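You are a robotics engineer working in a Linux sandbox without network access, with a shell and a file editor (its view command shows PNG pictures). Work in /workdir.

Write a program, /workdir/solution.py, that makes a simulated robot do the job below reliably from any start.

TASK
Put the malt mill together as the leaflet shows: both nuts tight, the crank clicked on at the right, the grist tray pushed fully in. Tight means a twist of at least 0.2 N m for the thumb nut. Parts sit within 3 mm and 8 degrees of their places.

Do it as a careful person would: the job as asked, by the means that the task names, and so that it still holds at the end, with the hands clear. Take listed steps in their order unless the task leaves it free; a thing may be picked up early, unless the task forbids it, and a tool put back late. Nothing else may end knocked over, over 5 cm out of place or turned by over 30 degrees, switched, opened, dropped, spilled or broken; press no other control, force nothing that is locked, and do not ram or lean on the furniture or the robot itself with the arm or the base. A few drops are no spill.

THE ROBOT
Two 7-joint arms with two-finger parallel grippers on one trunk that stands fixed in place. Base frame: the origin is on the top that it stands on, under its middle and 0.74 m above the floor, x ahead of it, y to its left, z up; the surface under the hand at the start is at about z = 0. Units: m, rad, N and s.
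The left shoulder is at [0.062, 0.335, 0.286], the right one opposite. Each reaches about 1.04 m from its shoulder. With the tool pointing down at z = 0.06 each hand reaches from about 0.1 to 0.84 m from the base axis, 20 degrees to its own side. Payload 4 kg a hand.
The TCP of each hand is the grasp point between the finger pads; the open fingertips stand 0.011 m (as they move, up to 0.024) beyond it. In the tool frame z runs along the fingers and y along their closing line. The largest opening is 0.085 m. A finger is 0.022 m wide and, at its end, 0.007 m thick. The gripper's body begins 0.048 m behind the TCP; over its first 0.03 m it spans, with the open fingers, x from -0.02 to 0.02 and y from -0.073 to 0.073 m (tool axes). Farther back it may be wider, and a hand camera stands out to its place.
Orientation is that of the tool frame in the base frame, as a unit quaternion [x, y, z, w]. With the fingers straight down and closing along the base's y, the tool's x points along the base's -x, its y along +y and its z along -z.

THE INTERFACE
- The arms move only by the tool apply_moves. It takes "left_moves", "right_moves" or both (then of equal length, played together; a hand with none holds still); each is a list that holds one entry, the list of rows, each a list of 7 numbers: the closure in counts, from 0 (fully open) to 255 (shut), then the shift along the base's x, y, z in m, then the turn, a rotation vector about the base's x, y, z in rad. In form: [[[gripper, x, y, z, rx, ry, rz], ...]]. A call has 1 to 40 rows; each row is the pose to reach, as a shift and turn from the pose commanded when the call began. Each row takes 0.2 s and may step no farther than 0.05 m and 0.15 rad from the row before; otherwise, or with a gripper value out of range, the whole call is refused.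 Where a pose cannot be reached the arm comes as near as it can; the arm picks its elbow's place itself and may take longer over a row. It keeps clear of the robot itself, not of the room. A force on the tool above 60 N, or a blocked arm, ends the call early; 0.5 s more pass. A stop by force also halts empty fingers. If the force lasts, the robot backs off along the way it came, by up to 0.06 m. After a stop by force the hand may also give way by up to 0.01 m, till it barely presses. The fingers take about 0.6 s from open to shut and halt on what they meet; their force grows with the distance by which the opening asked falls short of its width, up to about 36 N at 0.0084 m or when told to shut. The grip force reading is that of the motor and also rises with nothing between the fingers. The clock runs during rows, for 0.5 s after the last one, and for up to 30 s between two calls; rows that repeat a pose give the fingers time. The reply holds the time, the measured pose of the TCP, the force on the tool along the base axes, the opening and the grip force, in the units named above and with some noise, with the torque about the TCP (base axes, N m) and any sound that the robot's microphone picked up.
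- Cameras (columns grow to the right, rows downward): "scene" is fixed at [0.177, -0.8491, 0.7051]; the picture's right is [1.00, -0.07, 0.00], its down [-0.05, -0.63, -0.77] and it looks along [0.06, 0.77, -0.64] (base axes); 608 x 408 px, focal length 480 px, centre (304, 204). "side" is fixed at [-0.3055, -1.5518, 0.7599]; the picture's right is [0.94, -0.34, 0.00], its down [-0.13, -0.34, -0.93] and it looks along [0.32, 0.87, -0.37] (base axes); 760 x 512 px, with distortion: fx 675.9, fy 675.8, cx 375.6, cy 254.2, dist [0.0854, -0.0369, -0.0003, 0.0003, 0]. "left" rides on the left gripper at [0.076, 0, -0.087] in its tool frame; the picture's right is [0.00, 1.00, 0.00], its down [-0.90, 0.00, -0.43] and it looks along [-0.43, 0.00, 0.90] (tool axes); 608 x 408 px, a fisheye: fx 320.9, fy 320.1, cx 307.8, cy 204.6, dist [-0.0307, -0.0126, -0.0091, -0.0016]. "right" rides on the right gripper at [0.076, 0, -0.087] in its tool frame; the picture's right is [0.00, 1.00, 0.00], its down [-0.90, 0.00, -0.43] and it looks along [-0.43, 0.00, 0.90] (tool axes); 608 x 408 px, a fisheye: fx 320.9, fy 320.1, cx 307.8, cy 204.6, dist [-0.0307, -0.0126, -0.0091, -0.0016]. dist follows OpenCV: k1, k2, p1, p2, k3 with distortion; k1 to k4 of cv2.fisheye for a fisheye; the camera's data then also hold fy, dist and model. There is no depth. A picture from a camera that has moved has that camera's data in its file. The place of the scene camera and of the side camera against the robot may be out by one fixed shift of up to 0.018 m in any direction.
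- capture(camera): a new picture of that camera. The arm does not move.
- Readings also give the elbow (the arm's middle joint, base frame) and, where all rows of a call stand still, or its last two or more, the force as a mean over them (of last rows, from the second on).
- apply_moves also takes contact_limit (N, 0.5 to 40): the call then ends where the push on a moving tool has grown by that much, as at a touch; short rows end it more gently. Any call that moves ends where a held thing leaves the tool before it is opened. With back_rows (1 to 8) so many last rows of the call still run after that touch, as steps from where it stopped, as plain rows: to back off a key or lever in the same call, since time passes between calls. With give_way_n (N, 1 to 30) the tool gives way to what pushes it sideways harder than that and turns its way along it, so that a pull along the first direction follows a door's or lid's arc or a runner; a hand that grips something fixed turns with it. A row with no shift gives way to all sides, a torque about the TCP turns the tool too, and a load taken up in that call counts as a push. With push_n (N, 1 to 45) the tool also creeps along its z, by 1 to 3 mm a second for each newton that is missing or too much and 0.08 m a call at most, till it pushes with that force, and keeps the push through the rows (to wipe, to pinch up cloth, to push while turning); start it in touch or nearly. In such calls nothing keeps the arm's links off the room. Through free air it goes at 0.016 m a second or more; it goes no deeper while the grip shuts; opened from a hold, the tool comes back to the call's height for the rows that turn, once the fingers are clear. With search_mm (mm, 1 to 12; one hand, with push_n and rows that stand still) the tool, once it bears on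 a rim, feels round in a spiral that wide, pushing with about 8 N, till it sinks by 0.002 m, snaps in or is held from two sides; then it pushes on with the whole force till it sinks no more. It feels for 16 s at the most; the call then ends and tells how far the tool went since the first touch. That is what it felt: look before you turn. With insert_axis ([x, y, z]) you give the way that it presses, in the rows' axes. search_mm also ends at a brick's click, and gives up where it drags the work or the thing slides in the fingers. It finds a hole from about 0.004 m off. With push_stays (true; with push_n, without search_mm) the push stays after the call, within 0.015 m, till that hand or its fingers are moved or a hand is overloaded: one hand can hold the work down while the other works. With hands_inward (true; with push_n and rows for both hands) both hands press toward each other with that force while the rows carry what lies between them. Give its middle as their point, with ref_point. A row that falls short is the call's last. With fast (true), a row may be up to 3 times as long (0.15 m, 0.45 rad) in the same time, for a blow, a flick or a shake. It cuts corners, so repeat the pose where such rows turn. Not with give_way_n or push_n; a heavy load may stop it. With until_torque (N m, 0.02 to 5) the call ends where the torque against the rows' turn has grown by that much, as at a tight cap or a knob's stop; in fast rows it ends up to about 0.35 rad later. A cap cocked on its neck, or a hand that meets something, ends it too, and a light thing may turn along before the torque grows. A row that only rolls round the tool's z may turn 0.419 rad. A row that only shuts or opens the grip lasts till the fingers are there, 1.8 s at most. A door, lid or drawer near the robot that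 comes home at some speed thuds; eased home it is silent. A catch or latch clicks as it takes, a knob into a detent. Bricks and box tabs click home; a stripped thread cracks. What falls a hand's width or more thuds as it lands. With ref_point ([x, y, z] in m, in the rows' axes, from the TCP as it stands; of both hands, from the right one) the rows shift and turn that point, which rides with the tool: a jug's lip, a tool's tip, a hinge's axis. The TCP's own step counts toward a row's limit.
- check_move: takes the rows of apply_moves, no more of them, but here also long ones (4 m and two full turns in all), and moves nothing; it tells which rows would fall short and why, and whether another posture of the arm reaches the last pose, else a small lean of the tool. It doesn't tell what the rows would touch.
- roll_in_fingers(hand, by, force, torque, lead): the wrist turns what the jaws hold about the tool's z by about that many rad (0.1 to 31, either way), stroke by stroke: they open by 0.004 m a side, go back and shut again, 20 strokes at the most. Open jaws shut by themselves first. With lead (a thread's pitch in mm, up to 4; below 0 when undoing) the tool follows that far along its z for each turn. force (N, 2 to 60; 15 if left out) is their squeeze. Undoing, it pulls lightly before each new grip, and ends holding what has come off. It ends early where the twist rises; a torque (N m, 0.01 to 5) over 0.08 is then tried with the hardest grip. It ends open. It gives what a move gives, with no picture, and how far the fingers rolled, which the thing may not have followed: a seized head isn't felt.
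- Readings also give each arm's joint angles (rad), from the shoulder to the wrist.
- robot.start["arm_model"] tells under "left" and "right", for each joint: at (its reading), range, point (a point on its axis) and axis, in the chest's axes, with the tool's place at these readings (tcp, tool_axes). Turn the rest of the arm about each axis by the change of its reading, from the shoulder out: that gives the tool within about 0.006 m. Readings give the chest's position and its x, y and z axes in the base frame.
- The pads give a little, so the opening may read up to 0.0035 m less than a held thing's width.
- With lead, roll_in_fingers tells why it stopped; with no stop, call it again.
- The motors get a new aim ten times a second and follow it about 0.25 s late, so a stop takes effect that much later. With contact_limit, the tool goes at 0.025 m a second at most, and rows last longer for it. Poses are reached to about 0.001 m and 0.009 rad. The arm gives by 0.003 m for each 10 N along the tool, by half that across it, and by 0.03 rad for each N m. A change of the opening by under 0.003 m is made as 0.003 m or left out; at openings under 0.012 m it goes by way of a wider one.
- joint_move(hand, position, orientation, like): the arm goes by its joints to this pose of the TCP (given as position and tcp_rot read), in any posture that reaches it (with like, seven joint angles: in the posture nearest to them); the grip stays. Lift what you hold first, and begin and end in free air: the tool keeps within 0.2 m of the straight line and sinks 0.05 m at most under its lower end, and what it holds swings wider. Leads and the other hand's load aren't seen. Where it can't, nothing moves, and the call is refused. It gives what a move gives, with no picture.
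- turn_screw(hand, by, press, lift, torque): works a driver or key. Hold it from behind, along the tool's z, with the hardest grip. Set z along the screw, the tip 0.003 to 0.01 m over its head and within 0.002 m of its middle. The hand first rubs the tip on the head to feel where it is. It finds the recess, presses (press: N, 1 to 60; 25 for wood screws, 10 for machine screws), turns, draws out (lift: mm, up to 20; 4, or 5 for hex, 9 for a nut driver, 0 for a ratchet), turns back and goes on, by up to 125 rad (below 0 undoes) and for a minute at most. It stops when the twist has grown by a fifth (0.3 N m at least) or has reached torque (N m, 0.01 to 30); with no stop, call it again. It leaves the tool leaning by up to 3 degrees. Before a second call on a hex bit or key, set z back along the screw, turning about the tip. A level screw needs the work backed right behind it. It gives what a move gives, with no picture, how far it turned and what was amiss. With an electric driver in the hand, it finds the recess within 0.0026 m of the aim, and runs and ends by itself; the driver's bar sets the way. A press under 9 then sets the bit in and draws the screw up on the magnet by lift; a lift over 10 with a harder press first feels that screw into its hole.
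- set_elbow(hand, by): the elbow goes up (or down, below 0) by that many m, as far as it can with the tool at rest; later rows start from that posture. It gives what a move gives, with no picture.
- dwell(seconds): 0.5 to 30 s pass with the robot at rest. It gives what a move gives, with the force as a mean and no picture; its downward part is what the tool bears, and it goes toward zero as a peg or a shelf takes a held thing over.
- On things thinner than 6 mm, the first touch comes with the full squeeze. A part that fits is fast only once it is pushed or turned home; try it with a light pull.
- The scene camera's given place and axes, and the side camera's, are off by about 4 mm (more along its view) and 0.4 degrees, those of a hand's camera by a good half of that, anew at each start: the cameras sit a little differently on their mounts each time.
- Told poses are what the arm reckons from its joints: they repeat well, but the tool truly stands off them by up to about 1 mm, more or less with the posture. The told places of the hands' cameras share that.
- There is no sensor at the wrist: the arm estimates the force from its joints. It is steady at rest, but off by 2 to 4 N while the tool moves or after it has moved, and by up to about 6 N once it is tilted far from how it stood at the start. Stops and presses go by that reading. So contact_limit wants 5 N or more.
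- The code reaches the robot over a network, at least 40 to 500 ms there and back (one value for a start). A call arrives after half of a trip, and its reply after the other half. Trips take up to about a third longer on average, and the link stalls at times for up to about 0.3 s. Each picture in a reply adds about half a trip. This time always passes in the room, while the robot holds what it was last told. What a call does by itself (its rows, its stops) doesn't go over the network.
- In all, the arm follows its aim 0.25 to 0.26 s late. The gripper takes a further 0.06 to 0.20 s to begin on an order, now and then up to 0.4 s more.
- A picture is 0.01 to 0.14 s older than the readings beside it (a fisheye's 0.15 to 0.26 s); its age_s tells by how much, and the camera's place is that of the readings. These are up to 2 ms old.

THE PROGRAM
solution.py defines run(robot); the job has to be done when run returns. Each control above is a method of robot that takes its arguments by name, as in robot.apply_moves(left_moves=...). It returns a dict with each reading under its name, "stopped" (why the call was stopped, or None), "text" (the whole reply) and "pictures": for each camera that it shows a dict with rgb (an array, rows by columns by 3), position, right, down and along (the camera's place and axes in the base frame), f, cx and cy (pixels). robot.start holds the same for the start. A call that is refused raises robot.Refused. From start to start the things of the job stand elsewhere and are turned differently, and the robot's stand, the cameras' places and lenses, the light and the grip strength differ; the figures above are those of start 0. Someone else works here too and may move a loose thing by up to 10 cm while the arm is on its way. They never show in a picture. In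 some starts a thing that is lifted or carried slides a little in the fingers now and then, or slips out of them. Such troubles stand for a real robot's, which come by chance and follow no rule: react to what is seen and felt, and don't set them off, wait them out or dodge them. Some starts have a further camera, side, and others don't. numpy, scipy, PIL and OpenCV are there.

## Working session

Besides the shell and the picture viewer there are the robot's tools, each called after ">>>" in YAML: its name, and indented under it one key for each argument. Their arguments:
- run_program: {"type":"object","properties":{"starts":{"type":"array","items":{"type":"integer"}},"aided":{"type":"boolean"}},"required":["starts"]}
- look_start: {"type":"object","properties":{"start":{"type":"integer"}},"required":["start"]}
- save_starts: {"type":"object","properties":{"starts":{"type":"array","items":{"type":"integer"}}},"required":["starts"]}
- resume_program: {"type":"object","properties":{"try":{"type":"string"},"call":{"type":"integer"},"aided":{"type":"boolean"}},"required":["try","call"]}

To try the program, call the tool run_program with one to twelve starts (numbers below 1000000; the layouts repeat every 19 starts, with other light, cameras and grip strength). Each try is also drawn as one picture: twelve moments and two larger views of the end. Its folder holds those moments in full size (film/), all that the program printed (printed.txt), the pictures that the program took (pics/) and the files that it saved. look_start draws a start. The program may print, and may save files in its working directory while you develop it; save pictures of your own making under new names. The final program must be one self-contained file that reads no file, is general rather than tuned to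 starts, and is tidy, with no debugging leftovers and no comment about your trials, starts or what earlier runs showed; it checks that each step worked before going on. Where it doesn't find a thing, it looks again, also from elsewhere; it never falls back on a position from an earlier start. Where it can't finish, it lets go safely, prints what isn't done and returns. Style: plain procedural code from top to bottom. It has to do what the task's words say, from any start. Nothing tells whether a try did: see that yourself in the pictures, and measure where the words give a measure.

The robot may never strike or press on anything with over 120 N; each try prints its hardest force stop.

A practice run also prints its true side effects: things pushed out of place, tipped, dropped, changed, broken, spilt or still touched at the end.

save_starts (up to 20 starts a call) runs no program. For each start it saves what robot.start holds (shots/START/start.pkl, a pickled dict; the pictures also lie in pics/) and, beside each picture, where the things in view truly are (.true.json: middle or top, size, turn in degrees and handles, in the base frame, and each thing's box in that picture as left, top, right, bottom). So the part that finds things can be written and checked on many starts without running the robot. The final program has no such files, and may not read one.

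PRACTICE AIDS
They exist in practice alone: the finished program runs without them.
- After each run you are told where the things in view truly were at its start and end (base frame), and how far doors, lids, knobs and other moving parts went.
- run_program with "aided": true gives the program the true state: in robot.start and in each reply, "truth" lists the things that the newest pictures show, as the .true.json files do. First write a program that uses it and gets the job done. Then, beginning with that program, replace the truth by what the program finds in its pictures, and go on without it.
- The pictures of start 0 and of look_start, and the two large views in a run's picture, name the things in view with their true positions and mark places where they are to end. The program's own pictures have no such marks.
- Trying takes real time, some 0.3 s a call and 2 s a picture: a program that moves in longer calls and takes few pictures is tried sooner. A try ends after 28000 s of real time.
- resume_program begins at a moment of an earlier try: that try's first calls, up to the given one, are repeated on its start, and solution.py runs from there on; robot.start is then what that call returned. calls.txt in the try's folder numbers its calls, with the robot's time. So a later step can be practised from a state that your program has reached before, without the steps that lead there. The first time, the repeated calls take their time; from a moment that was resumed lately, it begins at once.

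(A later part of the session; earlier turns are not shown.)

```bash
cd /workdir; python3 -c "
import json,glob,collections
S=collections.defaultdict(list)
for s in range(19):
    seen={}
    for c in ['scene','right','left','side']:
        try: d=json.load(open(f'shots/{s}/pics/000_{c}.true.json'))
        except: continue
        for t in d['things']:
            seen[(t['name'],tuple(t['centre']))]=t
    for k,t in seen.items(): S[t['name']].append((s,t['centre'],t['size'],t['yaw'],t['tilt'],{a:b for a,b in t.items() if a not in ('name','centre','size','yaw','tilt','box','foot_top_z')}))
for n,l in S.items():
    print(n)
    for e in l: print('   ',*e)
"
```

```text
fluted roller
    0 [0.446, -0.291, 0.023] [0.034, 0.034, 0.126] 180.0 90 {}
    1 [0.446, -0.191, 0.023] [0.034, 0.034, 0.126] 180.0 90 {}
    2 [0.446, -0.241, 0.023] [0.034, 0.034, 0.126] 180.0 90 {}
    3 [0.446, -0.191, 0.023] [0.034, 0.034, 0.126] 180.0 90 {}
    4 [0.446, -0.191, 0.023] [0.034, 0.034, 0.126] 180.0 90 {}
    5 [0.446, -0.191, 0.023] [0.034, 0.034, 0.126] 180.0 90 {}
    6 [0.446, -0.241, 0.023] [0.034, 0.034, 0.126] 180.0 90 {}
    7 [0.396, -0.241, 0.023] [0.034, 0.034, 0.126] 180.0 90 {}
    8 [0.346, -0.241, 0.023] [0.034, 0.034, 0.126] 180.0 90 {}
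    9 [0.446, -0.291, 0.023] [0.034, 0.034, 0.126] 180.0 90 {}
    10 [0.396, -0.341, 0.023] [0.034, 0.034, 0.126] 180.0 90 {}
    11 [0.446, -0.291, 0.023] [0.034, 0.034, 0.126] 180.0 90 {}
    12 [0.396, -0.241, 0.023] [0.034, 0.034, 0.126] 180.0 90 {}
    13 [0.446, -0.291, 0.023] [0.034, 0.034, 0.126] 180.0 90 {}
    14 [0.446, -0.191, 0.023] [0.034, 0.034, 0.126] 180.0 90 {}
    15 [0.446, -0.191, 0.023] [0.034, 0.034, 0.126] 180.0 90 {}
    16 [0.446, -0.291, 0.023] [0.034, 0.034, 0.126] 180.0 90 {}
    17 [0.446, -0.291, 0.023] [0.034, 0.034, 0.126] 180.0 90 {}
    18 [0.396, -0.341, 0.023] [0.034, 0.034, 0.126] 180.0 90 {}
crush plate
    0 [0.265, -0.16, 0.032] [0.071, 0.006, 0.056] -90.0 0 {}
    1 [0.265, -0.06, 0.032] [0.071, 0.006, 0.056] -90.0 0 {}
    2 [0.265, -0.11, 0.032] [0.071, 0.006, 0.056] -90.0 0 {}
    3 [0.265, -0.06, 0.032] [0.071, 0.006, 0.056] -90.0 0 {}
    4 [0.265, -0.06, 0.032] [0.071, 0.006, 0.056] -90.0 0 {}
    5 [0.265, -0.06, 0.032] [0.071, 0.006, 0.056] -90.0 0 {}
    6 [0.265, -0.11, 0.032] [0.071, 0.006, 0.056] -90.0 0 {}
    7 [0.215, -0.11, 0.032] [0.071, 0.006, 0.056] -90.0 0 {}
    8 [0.165, -0.11, 0.032] [0.071, 0.006, 0.056] -90.0 0 {}
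    9 [0.265, -0.16, 0.032] [0.071, 0.006, 0.056] -90.0 0 {}
    10 [0.215, -0.21, 0.032] [0.071, 0.006, 0.056] -90.0 0 {}
    11 [0.265, -0.16, 0.032] [0.071, 0.006, 0.056] -90.0 0 {}
    12 [0.215, -0.11, 0.032] [0.071, 0.006, 0.056] -90.0 0 {}
    13 [0.265, -0.16, 0.032] [0.071, 0.006, 0.056] -90.0 0 {}
    14 [0.265, -0.06, 0.032] [0.071, 0.006, 0.056] -90.0 0 {}
    15 [0.265, -0.06, 0.032] [0.071, 0.006, 0.056] -90.0 0 {}
    16 [0.265, -0.16, 0.032] [0.071, 0.006, 0.056] -90.0 0 {}
    17 [0.265, -0.16, 0.032] [0.071, 0.006, 0.056] -90.0 0 {}
    18 [0.215, -0.21, 0.032] [0.071, 0.006, 0.056] -90.0 0 {}
bearing cap
    0 [0.197, -0.031, 0.006] [0.018, 0.062, 0.012] -168.0 0 {}
    0 [0.251, 0.018, 0.006] [0.018, 0.062, 0.012] 22.0 0 {}
    1 [0.196, -0.03, 0.006] [0.018, 0.062, 0.012] 91.0 0 {}
    1 [0.374, 0.226, 0.006] [0.018, 0.062, 0.012] -82.0 0 {}
    2 [0.201, 0.318, 0.006] [0.018, 0.062, 0.012] -90.0 0 {}
    2 [0.246, -0.013, 0.006] [0.018, 0.062, 0.012] 35.0 0 {}
    3 [0.238, 0.262, 0.006] [0.018, 0.062, 0.012] 134.0 0 {}
    3 [0.37, 0.183, 0.006] [0.018, 0.062, 0.012] -63.0 0 {}
    4 [0.558, 0.366, 0.006] [0.018, 0.062, 0.012] -8.0 0 {}
    4 [0.36, -0.038, 0.006] [0.018, 0.062, 0.012] 75.0 0 {}
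    5 [0.252, 0.063, 0.006] [0.018, 0.062, 0.012] -64.0 0 {}
    5 [0.309, 0.143, 0.006] [0.018, 0.062, 0.012] 145.0 0 {}
    6 [0.391, -0.129, 0.006] [0.018, 0.062, 0.012] -101.0 0 {}
    6 [0.147, 0.088, 0.006] [0.018, 0.062, 0.012] 159.0 0 {}
    7 [0.161, 0.303, 0.006] [0.018, 0.062, 0.012] -96.0 0 {}
    7 [0.271, 0.142, 0.006] [0.018, 0.062, 0.012] -167.0 0 {}
    8 [0.131, 0.016, 0.006] [0.018, 0.062, 0.012] 71.0 0 {}
    8 [0.263, -0.11, 0.006] [0.018, 0.062, 0.012] 95.0 0 {}
    9 [0.235, -0.083, 0.006] [0.018, 0.062, 0.012] 97.0 0 {}
    9 [0.27, 0.027, 0.006] [0.018, 0.062, 0.012] 140.0 0 {}
    10 [0.234, 0.322, 0.006] [0.018, 0.062, 0.012] -8.0 0 {}
    10 [0.284, -0.031, 0.006] [0.018, 0.062, 0.012] 163.0 0 {}
    11 [0.266, -0.073, 0.006] [0.018, 0.062, 0.012] 22.0 0 {}
    11 [0.269, 0.329, 0.006] [0.018, 0.062, 0.012] 95.0 0 {}
    12 [0.084, 0.175, 0.006] [0.018, 0.062, 0.012] -137.0 0 {}
    12 [0.241, 0.038, 0.006] [0.018, 0.062, 0.012] -96.0 0 {}
    13 [0.293, 0.076, 0.006] [0.018, 0.062, 0.012] 155.0 0 {}
    13 [0.143, -0.015, 0.006] [0.018, 0.062, 0.012] -150.0 0 {}
    14 [0.275, 0.093, 0.006] [0.018, 0.062, 0.012] 23.0 0 {}
    14 [0.443, -0.067, 0.006] [0.018, 0.062, 0.012] -149.0 0 {}
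    15 [0.288, 0.092, 0.006] [0.018, 0.062, 0.012] 1.0 0 {}
    15 [0.346, 0.184, 0.006] [0.018, 0.062, 0.012] 110.0 0 {}
    16 [0.484, 0.178, 0.006] [0.018, 0.062, 0.012] 84.0 0 {}
    16 [0.231, -0.085, 0.006] [0.018, 0.062, 0.012] 4.0 0 {}
    17 [0.258, 0.04, 0.006] [0.018, 0.062, 0.012] -18.0 0 {}
    17 [0.412, -0.168, 0.006] [0.018, 0.062, 0.012] -8.0 0 {}
    18 [0.17, -0.116, 0.006] [0.018, 0.062, 0.012] -74.0 0 {}
    18 [0.353, -0.21, 0.006] [0.018, 0.062, 0.012] -14.0 0 {}
hopper
    0 [0.47, 0.31, 0.042] [0.124, 0.09, 0.084] 47.0 0 {}
    1 [0.356, 0.406, 0.042] [0.124, 0.09, 0.084] -50.0 0 {}
    2 [0.558, 0.267, 0.042] [0.124, 0.09, 0.084] -107.0 0 {}
    3 [0.154, 0.153, 0.042] [0.124, 0.09, 0.084] 96.0 0 {}
    4 [0.309, 0.163, 0.042] [0.124, 0.09, 0.084] -170.0 0 {}
    5 [0.423, 0.394, 0.042] [0.124, 0.09, 0.084] 118.0 0 {}
    6 [0.41, 0.218, 0.042] [0.124, 0.09, 0.084] -73.0 0 {}
    7 [0.491, 0.362, 0.042] [0.124, 0.09, 0.084] -39.0 0 {}
    8 [0.285, 0.32, 0.042] [0.124, 0.09, 0.084] -179.0 0 {}
    9 [0.535, 0.266, 0.042] [0.124, 0.09, 0.084] 122.0 0 {}
    10 [0.362, 0.167, 0.042] [0.124, 0.09, 0.084] -106.0 0 {}
    11 [0.544, 0.323, 0.042] [0.124, 0.09, 0.084] -121.0 0 {}
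    12 [0.443, 0.32, 0.042] [0.124, 0.09, 0.084] 137.0 0 {}
    13 [0.433, 0.32, 0.042] [0.124, 0.09, 0.084] 111.0 0 {}
    14 [0.544, 0.43, 0.042] [0.124, 0.09, 0.084] 8.0 0 {}
    15 [0.489, 0.426, 0.042] [0.124, 0.09, 0.084] 31.0 0 {}
    16 [0.339, 0.288, 0.042] [0.124, 0.09, 0.084] -4.0 0 {}
    17 [0.515, 0.263, 0.042] [0.124, 0.09, 0.084] 129.0 0 {}
    18 [0.474, 0.253, 0.042] [0.124, 0.09, 0.084] 120.0 0 {}
finger guard
    0 [0.159, 0.21, 0.014] [0.116, 0.082, 0.028] -167.0 0 {}
    1 [0.083, 0.179, 0.014] [0.116, 0.082, 0.028] 36.0 0 {}
    2 [0.401, 0.287, 0.014] [0.116, 0.082, 0.028] -4.0 0 {}
    3 [0.343, 0.421, 0.014] [0.116, 0.082, 0.028] -50.0 0 {}
    4 [0.186, 0.432, 0.014] [0.116, 0.082, 0.028] -76.0 0 {}
    5 [0.189, 0.316, 0.014] [0.116, 0.082, 0.028] -46.0 0 {}
    6 [0.408, 0.375, 0.014] [0.116, 0.082, 0.028] -79.0 0 {}
    7 [0.159, 0.027, 0.014] [0.116, 0.082, 0.028] -111.0 0 {}
    8 [0.315, 0.213, 0.014] [0.116, 0.082, 0.028] 175.0 0 {}
    9 [0.302, 0.311, 0.014] [0.116, 0.082, 0.028] -65.0 0 {}
    10 [0.187, 0.09, 0.014] [0.116, 0.082, 0.028] -93.0 0 {}
    11 [0.298, 0.159, 0.014] [0.116, 0.082, 0.028] -79.0 0 {}
    12 [0.284, 0.382, 0.014] [0.116, 0.082, 0.028] -176.0 0 {}
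    13 [0.165, 0.217, 0.014] [0.116, 0.082, 0.028] 165.0 0 {}
    14 [0.118, 0.158, 0.014] [0.116, 0.082, 0.028] -162.0 0 {}
    15 [0.313, 0.342, 0.014] [0.116, 0.082, 0.028] 20.0 0 {}
    16 [0.203, 0.104, 0.014] [0.116, 0.082, 0.028] -7.0 0 {}
    17 [0.178, 0.164, 0.014] [0.116, 0.082, 0.028] 160.0 0 {}
    18 [0.296, 0.112, 0.014] [0.116, 0.082, 0.028] 102.0 0 {}
grist tray
    0 [0.298, -0.414, 0.02] [0.059, 0.115, 0.04] -94.0 0 {}
    1 [0.375, -0.202, 0.02] [0.059, 0.115, 0.04] 5.0 0 {}
    2 [0.275, -0.331, 0.02] [0.059, 0.115, 0.04] -65.0 0 {}
    3 [0.359, -0.278, 0.02] [0.059, 0.115, 0.04] 9.0 0 {}
    4 [0.119, -0.121, 0.02] [0.059, 0.115, 0.04] -175.0 0 {}
    5 [0.251, -0.206, 0.02] [0.059, 0.115, 0.04] 106.0 0 {}
    6 [0.359, -0.335, 0.02] [0.059, 0.115, 0.04] -15.0 0 {}
    7 [0.174, -0.34, 0.02] [0.059, 0.115, 0.04] -175.0 0 {}
    8 [0.281, -0.366, 0.02] [0.059, 0.115, 0.04] -92.0 0 {}
    9 [0.179, -0.356, 0.02] [0.059, 0.115, 0.04] 148.0 0 {}
    10 [0.525, -0.379, 0.02] [0.059, 0.115, 0.04] 172.0 0 {}
    11 [0.328, -0.327, 0.02] [0.059, 0.115, 0.04] 90.0 0 {}
    12 [0.301, -0.335, 0.02] [0.059, 0.115, 0.04] 85.0 0 {}
    13 [0.321, -0.404, 0.02] [0.059, 0.115, 0.04] -175.0 0 {}
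    14 [0.247, -0.301, 0.02] [0.059, 0.115, 0.04] 147.0 0 {}
    15 [0.267, -0.223, 0.02] [0.059, 0.115, 0.04] -132.0 0 {}
    16 [0.203, -0.382, 0.02] [0.059, 0.115, 0.04] -85.0 0 {}
    17 [0.273, -0.396, 0.02] [0.059, 0.115, 0.04] 127.0 0 {}
    18 [0.339, -0.451, 0.02] [0.059, 0.115, 0.04] -88.0 0 {}
thumb nut
    0 [0.271, 0.09, 0.007] [0.025, 0.025, 0.014] 48.0 0 {}
    0 [0.381, 0.106, 0.007] [0.025, 0.025, 0.014] 142.0 0 {}
    1 [0.311, 0.236, 0.007] [0.025, 0.025, 0.014] 88.0 0 {}
    1 [0.266, 0.05, 0.007] [0.025, 0.025, 0.014] 137.0 0 {}
    2 [0.31, 0.153, 0.007] [0.025, 0.025, 0.014] 130.0 0 {}
    2 [0.455, 0.136, 0.007] [0.025, 0.025, 0.014] -57.0 0 {}
    3 [0.454, 0.288, 0.007] [0.025, 0.025, 0.014] 103.0 0 {}
    3 [0.395, 0.26, 0.007] [0.025, 0.025, 0.014] 33.0 0 {}
    4 [0.215, 0.259, 0.007] [0.025, 0.025, 0.014] -90.0 0 {}
    4 [0.157, 0.159, 0.007] [0.025, 0.025, 0.014] -87.0 0 {}
    5 [0.303, 0.245, 0.007] [0.025, 0.025, 0.014] 168.0 0 {}
    5 [0.454, 0.174, 0.007] [0.025, 0.025, 0.014] 70.0 0 {}
    6 [0.311, 0.152, 0.007] [0.025, 0.025, 0.014] -134.0 0 {}
    6 [0.302, 0.07, 0.007] [0.025, 0.025, 0.014] 68.0 0 {}
    7 [0.415, 0.131, 0.007] [0.025, 0.025, 0.014] 142.0 0 {}
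    7 [0.339, 0.145, 0.007] [0.025, 0.025, 0.014] -142.0 0 {}
    8 [0.191, 0.164, 0.007] [0.025, 0.025, 0.014] 42.0 0 {}
    8 [0.16, 0.078, 0.007] [0.025, 0.025, 0.014] -142.0 0 {}
    9 [0.271, 0.14, 0.007] [0.025, 0.025, 0.014] 53.0 0 {}
    9 [0.364, 0.093, 0.007] [0.025, 0.025, 0.014] 84.0 0 {}
    10 [0.403, 0.023, 0.007] [0.025, 0.025, 0.014] 149.0 0 {}
    10 [0.207, -0.079, 0.007] [0.025, 0.025, 0.014] -155.0 0 {}
    11 [0.145, 0.135, 0.007] [0.025, 0.025, 0.014] -45.0 0 {}
    11 [0.144, -0.012, 0.007] [0.025, 0.025, 0.014] 174.0 0 {}
    12 [0.263, 0.225, 0.007] [0.025, 0.025, 0.014] 105.0 0 {}
    12 [0.394, 0.167, 0.007] [0.025, 0.025, 0.014] -13.0 0 {}
    13 [0.325, 0.166, 0.007] [0.025, 0.025, 0.014] -10.0 0 {}
    13 [0.43, 0.098, 0.007] [0.025, 0.025, 0.014] 105.0 0 {}
    14 [0.321, 0.282, 0.007] [0.025, 0.025, 0.014] 83.0 0 {}
    14 [0.347, 0.209, 0.007] [0.025, 0.025, 0.014] -58.0 0 {}
    15 [0.173, 0.253, 0.007] [0.025, 0.025, 0.014] 86.0 0 {}
    15 [0.123, 0.141, 0.007] [0.025, 0.025, 0.014] 27.0 0 {}
    16 [0.277, 0.022, 0.007] [0.025, 0.025, 0.014] -57.0 0 {}
    16 [0.302, -0.037, 0.007] [0.025, 0.025, 0.014] 0.0 0 {}
    17 [0.224, -0.025, 0.007] [0.025, 0.025, 0.014] -38.0 0 {}
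    17 [0.357, 0.074, 0.007] [0.025, 0.025, 0.014] 9.0 0 {}
    18 [0.229, -0.035, 0.007] [0.025, 0.025, 0.014] -178.0 0 {}
    18 [0.201, 0.061, 0.007] [0.025, 0.025, 0.014] -169.0 0 {}
crank
    0 [0.431, -0.155, 0.011] [0.082, 0.022, 0.063] 18.0 90 {}
    1 [0.243, -0.161, 0.011] [0.082, 0.022, 0.063] 9.0 90 {}
    2 [0.36, -0.166, 0.011] [0.082, 0.022, 0.063] -15.0 90 {}
    3 [0.183, -0.058, 0.011] [0.082, 0.022, 0.063] -34.0 90 {}
    4 [0.34, -0.164, 0.011] [0.082, 0.022, 0.063] -22.0 90 {}
    5 [0.396, -0.046, 0.011] [0.082, 0.022, 0.063] 8.0 90 {}
    6 [0.241, -0.231, 0.011] [0.082, 0.022, 0.063] 1.0 90 {}
    7 [0.313, -0.105, 0.011] [0.082, 0.022, 0.063] 36.0 90 {}
    8 [0.245, -0.218, 0.011] [0.082, 0.022, 0.063] -21.0 90 {}
    9 [0.339, -0.22, 0.011] [0.082, 0.022, 0.063] -12.0 90 {}
    10 [0.286, -0.314, 0.011] [0.082, 0.022, 0.063] -39.0 90 {}
    11 [0.355, -0.144, 0.011] [0.082, 0.022, 0.063] 20.0 90 {}
    12 [0.224, -0.226, 0.011] [0.082, 0.022, 0.063] -16.0 90 {}
    13 [0.233, -0.274, 0.011] [0.082, 0.022, 0.063] 31.0 90 {}
    14 [0.324, -0.162, 0.011] [0.082, 0.022, 0.063] 17.0 90 {}
    15 [0.36, -0.111, 0.011] [0.082, 0.022, 0.063] 4.0 90 {}
    16 [0.297, -0.273, 0.011] [0.082, 0.022, 0.063] 5.0 90 {}
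    17 [0.182, -0.23, 0.011] [0.082, 0.022, 0.063] 34.0 90 {}
    18 [0.25, -0.32, 0.011] [0.082, 0.022, 0.063] 9.0 90 {}
leaflet
    0 [0.593, 0.008, 0.133] [0.42, 0.193, 0.265] -89.0 0 {}
    1 [0.602, 0.117, 0.133] [0.42, 0.193, 0.265] -96.0 0 {}
    2 [0.626, -0.049, 0.133] [0.42, 0.193, 0.265] -93.0 0 {}
    3 [0.601, 0.015, 0.133] [0.42, 0.193, 0.265] -91.0 0 {}
    4 [0.628, -0.009, 0.133] [0.42, 0.193, 0.265] -88.0 0 {}
    5 [0.614, 0.128, 0.133] [0.42, 0.193, 0.265] -90.0 0 {}
    6 [0.626, -0.03, 0.133] [0.42, 0.193, 0.265] -93.0 0 {}
    7 [0.578, 0.016, 0.133] [0.42, 0.193, 0.265] -89.0 0 {}
    8 [0.514, 0.001, 0.133] [0.42, 0.193, 0.265] -91.0 0 {}
    9 [0.608, -0.089, 0.133] [0.42, 0.193, 0.265] -86.0 0 {}
    10 [0.563, -0.045, 0.133] [0.42, 0.193, 0.265] -95.0 0 {}
    11 [0.613, -0.055, 0.133] [0.42, 0.193, 0.265] -91.0 0 {}
    12 [0.557, -0.045, 0.133] [0.42, 0.193, 0.265] -89.0 0 {}
    13 [0.622, 0.036, 0.133] [0.42, 0.193, 0.265] -88.0 0 {}
    14 [0.626, 0.052, 0.133] [0.42, 0.193, 0.265] -92.0 0 {}
    15 [0.587, 0.105, 0.133] [0.42, 0.193, 0.265] -94.0 0 {}
    16 [0.591, -0.118, 0.133] [0.42, 0.193, 0.265] -87.0 0 {}
    17 [0.612, -0.043, 0.133] [0.42, 0.193, 0.265] -90.0 0 {}
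    18 [0.571, -0.103, 0.133] [0.42, 0.193, 0.265] -91.0 0 {}
drilled pipe
    0 [0.392, -0.494, 0.017] [0.022, 0.022, 0.16] -90.0 90 {}
    2 [0.392, -0.444, 0.017] [0.022, 0.022, 0.16] -90.0 90 {}
    3 [0.392, -0.394, 0.017] [0.022, 0.022, 0.16] -90.0 90 {}
    4 [0.392, -0.394, 0.017] [0.022, 0.022, 0.16] -90.0 90 {}
    5 [0.392, -0.394, 0.017] [0.022, 0.022, 0.16] -90.0 90 {}
    5 [0.392, -0.444, 0.017] [0.022, 0.022, 0.16] -90.0 90 {}
    6 [0.392, -0.444, 0.017] [0.022, 0.022, 0.16] -90.0 90 {}
    6 [0.392, -0.494, 0.017] [0.022, 0.022, 0.16] -90.0 90 {}
    8 [0.292, -0.444, 0.017] [0.022, 0.022, 0.16] -90.0 90 {}
    9 [0.392, -0.494, 0.017] [0.022, 0.022, 0.16] -90.0 90 {}
    9 [0.392, -0.544, 0.017] [0.022, 0.022, 0.16] -90.0 90 {}
    9 [0.392, -0.594, 0.017] [0.022, 0.022, 0.16] -90.0 90 {}
    10 [0.342, -0.544, 0.017] [0.022, 0.022, 0.16] -90.0 90 {}
    11 [0.392, -0.494, 0.017] [0.022, 0.022, 0.16] -90.0 90 {}
    11 [0.392, -0.544, 0.017] [0.022, 0.022, 0.16] -90.0 90 {}
    11 [0.392, -0.594, 0.017] [0.022, 0.022, 0.16] -90.0 90 {}
    13 [0.392, -0.494, 0.017] [0.022, 0.022, 0.16] -90.0 90 {}
    13 [0.392, -0.544, 0.017] [0.022, 0.022, 0.16] -90.0 90 {}
    14 [0.392, -0.394, 0.017] [0.022, 0.022, 0.16] -90.0 90 {}
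    15 [0.392, -0.394, 0.017] [0.022, 0.022, 0.16] -90.0 90 {}
    15 [0.392, -0.444, 0.017] [0.022, 0.022, 0.16] -90.0 90 {}
    15 [0.392, -0.494, 0.017] [0.022, 0.022, 0.16] -90.0 90 {}
    18 [0.342, -0.544, 0.017] [0.022, 0.022, 0.16] -90.0 90 {}
    18 [0.342, -0.594, 0.017] [0.022, 0.022, 0.16] -90.0 90 {}
    18 [0.342, -0.644, 0.017] [0.022, 0.022, 0.16] -90.0 90 {}
stop end
    0 [0.27, -0.495, 0.019] [0.026, 0.026, 0.02] -90.0 90 {}
    5 [0.27, -0.395, 0.019] [0.026, 0.026, 0.02] -90.0 90 {}
    6 [0.27, -0.445, 0.019] [0.026, 0.026, 0.02] -90.0 90 {}
    6 [0.27, -0.495, 0.019] [0.026, 0.026, 0.02] -90.0 90 {}
    9 [0.27, -0.495, 0.019] [0.026, 0.026, 0.02] -90.0 90 {}
    11 [0.27, -0.495, 0.019] [0.026, 0.026, 0.02] -90.0 90 {}
    11 [0.27, -0.545, 0.019] [0.026, 0.026, 0.02] -90.0 90 {}
    13 [0.27, -0.495, 0.019] [0.026, 0.026, 0.02] -90.0 90 {}
    15 [0.27, -0.395, 0.019] [0.026, 0.026, 0.02] -90.0 90 {}
    15 [0.27, -0.445, 0.019] [0.026, 0.026, 0.02] -90.0 90 {}
    18 [0.22, -0.545, 0.019] [0.026, 0.026, 0.02] -90.0 90 {}
    18 [0.22, -0.595, 0.019] [0.026, 0.026, 0.02] -90.0 90 {}
```

```bash
cd /workdir; python3 -c "
import cv2,numpy as np
ims=[cv2.imread(f'shots/{s}/pics/000_scene.png') for s in range(9)]
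im=np.vstack([np.hstack(ims[i*3:i*3+3]) for i in range(3)])
cv2.imwrite('pics/m_scene.png',im)
ims=[cv2.imread(f'shots/{s}/pics/000_right.png') for s in range(9)]
im=np.vstack([np.hstack(ims[i*3:i*3+3]) for i in range(3)])
cv2.imwrite('pics/m_right.png',im)
"
```

```text
(no output)
```

View /workdir/pics/m_scene.png

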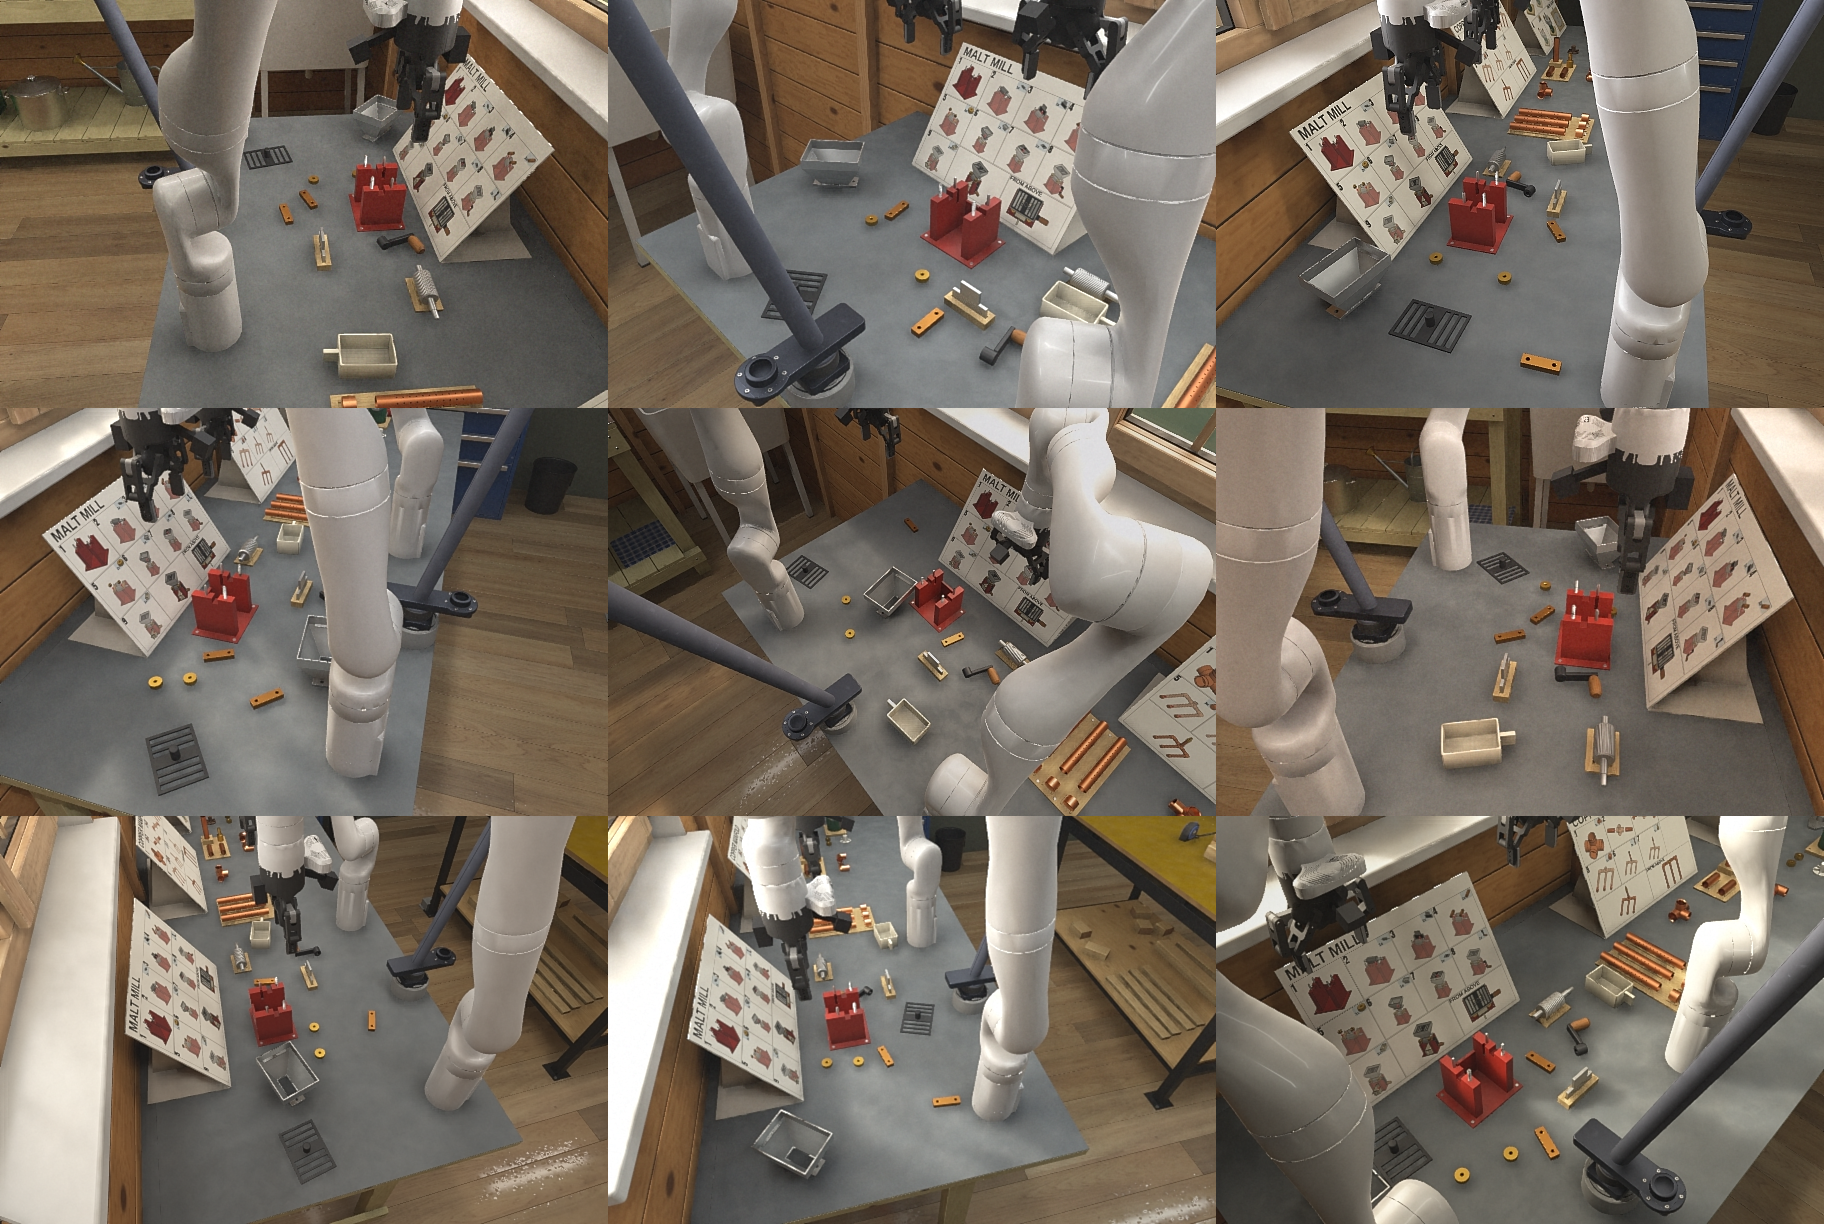

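```bash
cd /workdir; mkdir -p dev; cat > dev/base.py <<'EOF'
import numpy as np, cv2, pickle, os, time
from scipy.spatial.transform import Rotation as Rot
np.set_printoptions(precision=4, suppress=True, linewidth=200)
S = {}
DOWN = np.array([[-1.,0,0],[0,1,0],[0,0,-1]])
def Rz(a): return Rot.from_rotvec([0,0,a]).as_matrix()
def Ry(a): return Rot.from_rotvec([0,a,0]).as_matrix()
def Rx(a): return Rot.from_rotvec([a,0,0]).as_matrix()
def init(robot):
    S['robot']=robot; S['r']=robot.start
    S['grip']={h:0 for h in ('left','right')}
    S['shots']=[]
def pos(h): return np.array(S['r'][h+'_position'])
def rot(h): return Rot.from_quat(S['r'][h+'_tcp_rot']).as_matrix()
def note(r):
    S['r']=r
    return r
def show(h,tag=''):
    r=S['r']
    print(tag,h,'t',r['t'],'p',r[h+'_position'],'rv',np.round(Rot.from_matrix(rot(h)@DOWN.T).as_rotvec(),3),'F',r[h+'_force'],'T',r[h+'_ft_torque'],'w',r[h+'_width'],'g',r[h+'_grip_force'],'stop',r['stopped'])
def move(h,p=None,R=None,g=None,step=0.04,astep=0.14,hold=0,**kw):
    if g is not None: S['grip'][h]=g
    d=np.zeros(3) if p is None else np.array(p)-pos(h)
    rv=np.zeros(3) if R is None else Rot.from_matrix(R@rot(h).T).as_rotvec()
    n=max(1,int(np.ceil(max(np.linalg.norm(d)/step,np.linalg.norm(rv)/astep))))
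    rows=[[S['grip'][h],*(d*i/n),*(rv*i/n)] for i in range(1,n+1)]
    rows+= [rows[-1]]*hold
    rows=[[float(v) for v in r] for r in rows]
    return note(S['robot'].apply_moves(**{h+'_moves':[rows]},**kw))
def shot(h,name=None):
    r=S['robot'].capture(camera=h)
    p=r['pictures'][h]
    S['shots'].append((name,h,p))
    return p
def dump(name):
    pickle.dump(S['shots'],open(name,'wb'))
EOF
cat > solution.py <<'EOF'
exec(open('/workdir/dev/base.py').read())
def run(robot):
    init(robot)
    print(os.getcwd())
    h='left'
    r=move('right',[0.3,-0.4,0.37])
    print(r['text']); print(r.keys(), r['pictures'].keys())
    R=Ry(-0.6)@DOWN
    n=np.array([-0.85,0,0.52])
    for (u,v,dist) in [(0,0,0.24),(0.14,0.08,0.14),(0.0,0.08,0.14),(-0.14,0.08,0.14),(0.14,-0.0,0.14),(0.0,-0.0,0.14),(-0.14,-0.0,0.14)]:
        c=np.array([0.585,0.008+u,0.133])+v*np.array([0.52,0,0.85])+n*(dist+0.04)+np.array([0,0,0.03])
        p=c-R@np.array([0.076,0,-0.087])
        move(h,p,R); show(h)
        shot(h)
    dump('shots.pkl')
EOF
```

```text
(no output)
```

>>> run_program:
  starts: [0]
  aided: true

```text
start 0: the program ran to its end; ended at 14 s after 15 calls; force stops 0; side effects: none; picture: runs/002_start0/film.png
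truly, at the start (base frame, m): fluted roller middle [0.446, -0.291, 0.023], turned 180.0 degrees; crush plate middle [0.265, -0.16, 0.032], turned -90.0 degrees; bearing cap middle [0.197, -0.031, 0.006], turned -168.0 degrees; bearing cap middle [0.251, 0.018, 0.006], turned 22.0 degrees; hopper middle [0.47, 0.31, 0.042], turned 47.0 degrees; finger guard middle [0.159, 0.21, 0.014], turned -167.0 degrees; grist tray middle [0.298, -0.414, 0.02], turned -94.0 degrees; thumb nut middle [0.271, 0.09, 0.007], turned 48.0 degrees; thumb nut middle [0.381, 0.106, 0.007], turned 142.0 degrees; crank middle [0.431, -0.155, 0.011], turned 18.0 degrees; leaflet middle [0.593, 0.008, 0.133], turned -89.0 degrees; drilled pipe middle [0.392, -0.494, 0.017], turned -90.0 degrees; stop end middle [0.27, -0.495, 0.019], turned -90.0 degrees
truly, at the end (base frame, m): fluted roller middle [0.446, -0.291, 0.023], turned 180.0 degrees; crush plate middle [0.265, -0.16, 0.032], turned -90.0 degrees; bearing cap middle [0.197, -0.031, 0.006], turned -168.0 degrees; bearing cap middle [0.251, 0.018, 0.006], turned 22.0 degrees; hopper middle [0.47, 0.31, 0.042], turned 47.0 degrees; finger guard middle [0.159, 0.21, 0.014], turned -167.0 degrees; grist tray middle [0.298, -0.414, 0.02], turned -94.0 degrees; thumb nut middle [0.271, 0.09, 0.007], turned 48.0 degrees; thumb nut middle [0.381, 0.106, 0.007], turned 142.0 degrees; crank middle [0.431, -0.155, 0.011], turned 18.0 degrees; leaflet middle [0.593, 0.008, 0.133], turned -89.0 degrees; stop end middle [0.27, -0.495, 0.019], turned -90.0 degrees; drilled pipe middle [0.392, -0.494, 0.017], turned -90.0 degrees; stop end middle [0.27, -0.545, 0.019], turned -90.0 degrees; drilled pipe middle [0.392, -0.544, 0.017], turned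 -90.0 degrees; stop end middle [0.27, -0.595, 0.019], turned -90.0 degrees
/workdir/runs/002_start0
t: 1.5
left_position: [0.4551, 0.0664, 0.3718]
left_tcp_rot: [0.001, 1.0, 0.0, 0.0]
left_force: [0.2, -0.2, -0.1]
left_ft_torque: [-0.02, 0.02, -0.05]
left_width: 0.0852
left_grip_force: 0.0
left_joint angles: [0.422, 0.408, -0.274, 1.152, 0.108, 1.595, 2.471]
left_elbow: [0.2131, 0.2668, 0.6729]
right_position: [0.2993, -0.3999, 0.3694]
right_tcp_rot: [0.001, 1.0, 0.001, 0.001]
right_force: [-0.1, -0.7, -0.9]
right_ft_torque: [0.07, 0.05, 0.06]
right_width: 0.0852
right_grip_force: 0.0
right_joint angles: [1.553, -0.7, 0.888, 1.819, 0.536, 1.775, 2.463]
right_elbow: [0.0631, -0.597, 0.611]
right joints allow a turn about the tool's z of: [6.283, -0.873]
chest position: [0.0, 0.0002, 0.2859]
chest axes: [[1.0, -0.0001, 0.0], [0.0001, 1.0, 0.0], [0.0, 0.0, 1.0]]
dict_keys(['stopped', 'text', 't', 'left_position', 'left_tcp_rot', 'left_force', 'left_ft_torque', 'left_width', 'left_grip_force', 'left_joint angles', 'left_elbow', 'right_position', 'right_tcp_rot', 'right_force', 'right_ft_torque', 'right_width', 'right_grip_force', 'right_joint angles', 'right_elbow', "right joints allow a turn about the tool's z of", 'chest position', 'chest axes', 'truth', 'pictures']) dict_keys([])
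 left t 3.1 p [0.4589, 0.009, 0.28] rv [ 0.002 -0.597  0.   ] F [1.3, 0.1, 1.5] T [-0.24, 0.27, 0.15] w 0.0852 g 0.1 stop None
 left t 4.9 p [0.5855, 0.1477, 0.296] rv [ 0.    -0.603 -0.002] F [-0.6, -1.3, 1.1] T [0.06, -0.32, 0.14] w 0.0852 g 0.1 stop None
 left t 6.3 p [0.5854, 0.0072, 0.2949] rv [ 0.002 -0.603  0.   ] F [1.8, 0.4, 1.4] T [-0.15, 0.27, -0.02] w 0.0852 g 0.0 stop None
 left t 7.9 p [0.5852, -0.1312, 0.2957] rv [-0.006 -0.597  0.002] F [0.3, 1.9, 0.7] T [-0.35, 0.07, -0.03] w 0.0852 g 0.1 stop None
 left t 10.3 p [0.5432, 0.1481, 0.2285] rv [ 0.    -0.603  0.   ] F [0.5, -0.3, -1.4] T [-0.12, -0.28, 0.11] w 0.0852 g 0.0 stop None
 left t 12.5 p [0.545, 0.0085, 0.2271] rv [ 0.002 -0.601  0.   ] F [0.2, 0.6, 1.5] T [-0.11, 0.08, -0.02] w 0.0852 g 0.1 stop None
 left t 13.9 p [0.543, -0.1326, 0.2273] rv [ 0.002 -0.597  0.002] F [-0.2, -0.3, 0.3] T [-0.11, 0.07, 0.16] w 0.0852 g 0.0 stop None
```

```bash
cd /workdir; ls runs/002_start0 runs/002_start0/pics; cat runs/002_start0/calls.txt; python3 -c "
import cv2,numpy as np,pickle
sh=pickle.load(open('runs/002_start0/shots.pkl','rb'))
ims=[cv2.resize(p['rgb'][::-1,::-1,::-1],None,fx=2,fy=2,interpolation=cv2.INTER_CUBIC) for _,_,p in sh]
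for i,m in enumerate(ims): cv2.imwrite(f'pics/leaf{i}.png',m)
"
```

```text
runs/002_start0:
calls.txt
film
film.png
pics
printed.txt
shots.pkl
solution.py

runs/002_start0/pics:
000_left.json
000_left.png
000_right.json
000_right.png
000_scene.json
000_scene.png
000_side.json
000_side.png
003_left.json
003_left.png
005_left.json
005_left.png
008_left.json
008_left.png
010_left.json
010_left.png
012_left.json
012_left.png
015_left.json
015_left.png
017_left.json
017_left.png
1 1.5 s apply_moves
2 3.1 s apply_moves
3 3.1 s capture
4 4.9 s apply_moves
5 4.9 s capture
6 6.3 s apply_moves
7 6.3 s capture
8 7.9 s apply_moves
9 8.0 s capture
10 10.3 s apply_moves
11 10.3 s capture
12 12.5 s apply_moves
13 12.5 s capture
14 13.9 s apply_moves
15 13.9 s capture
```

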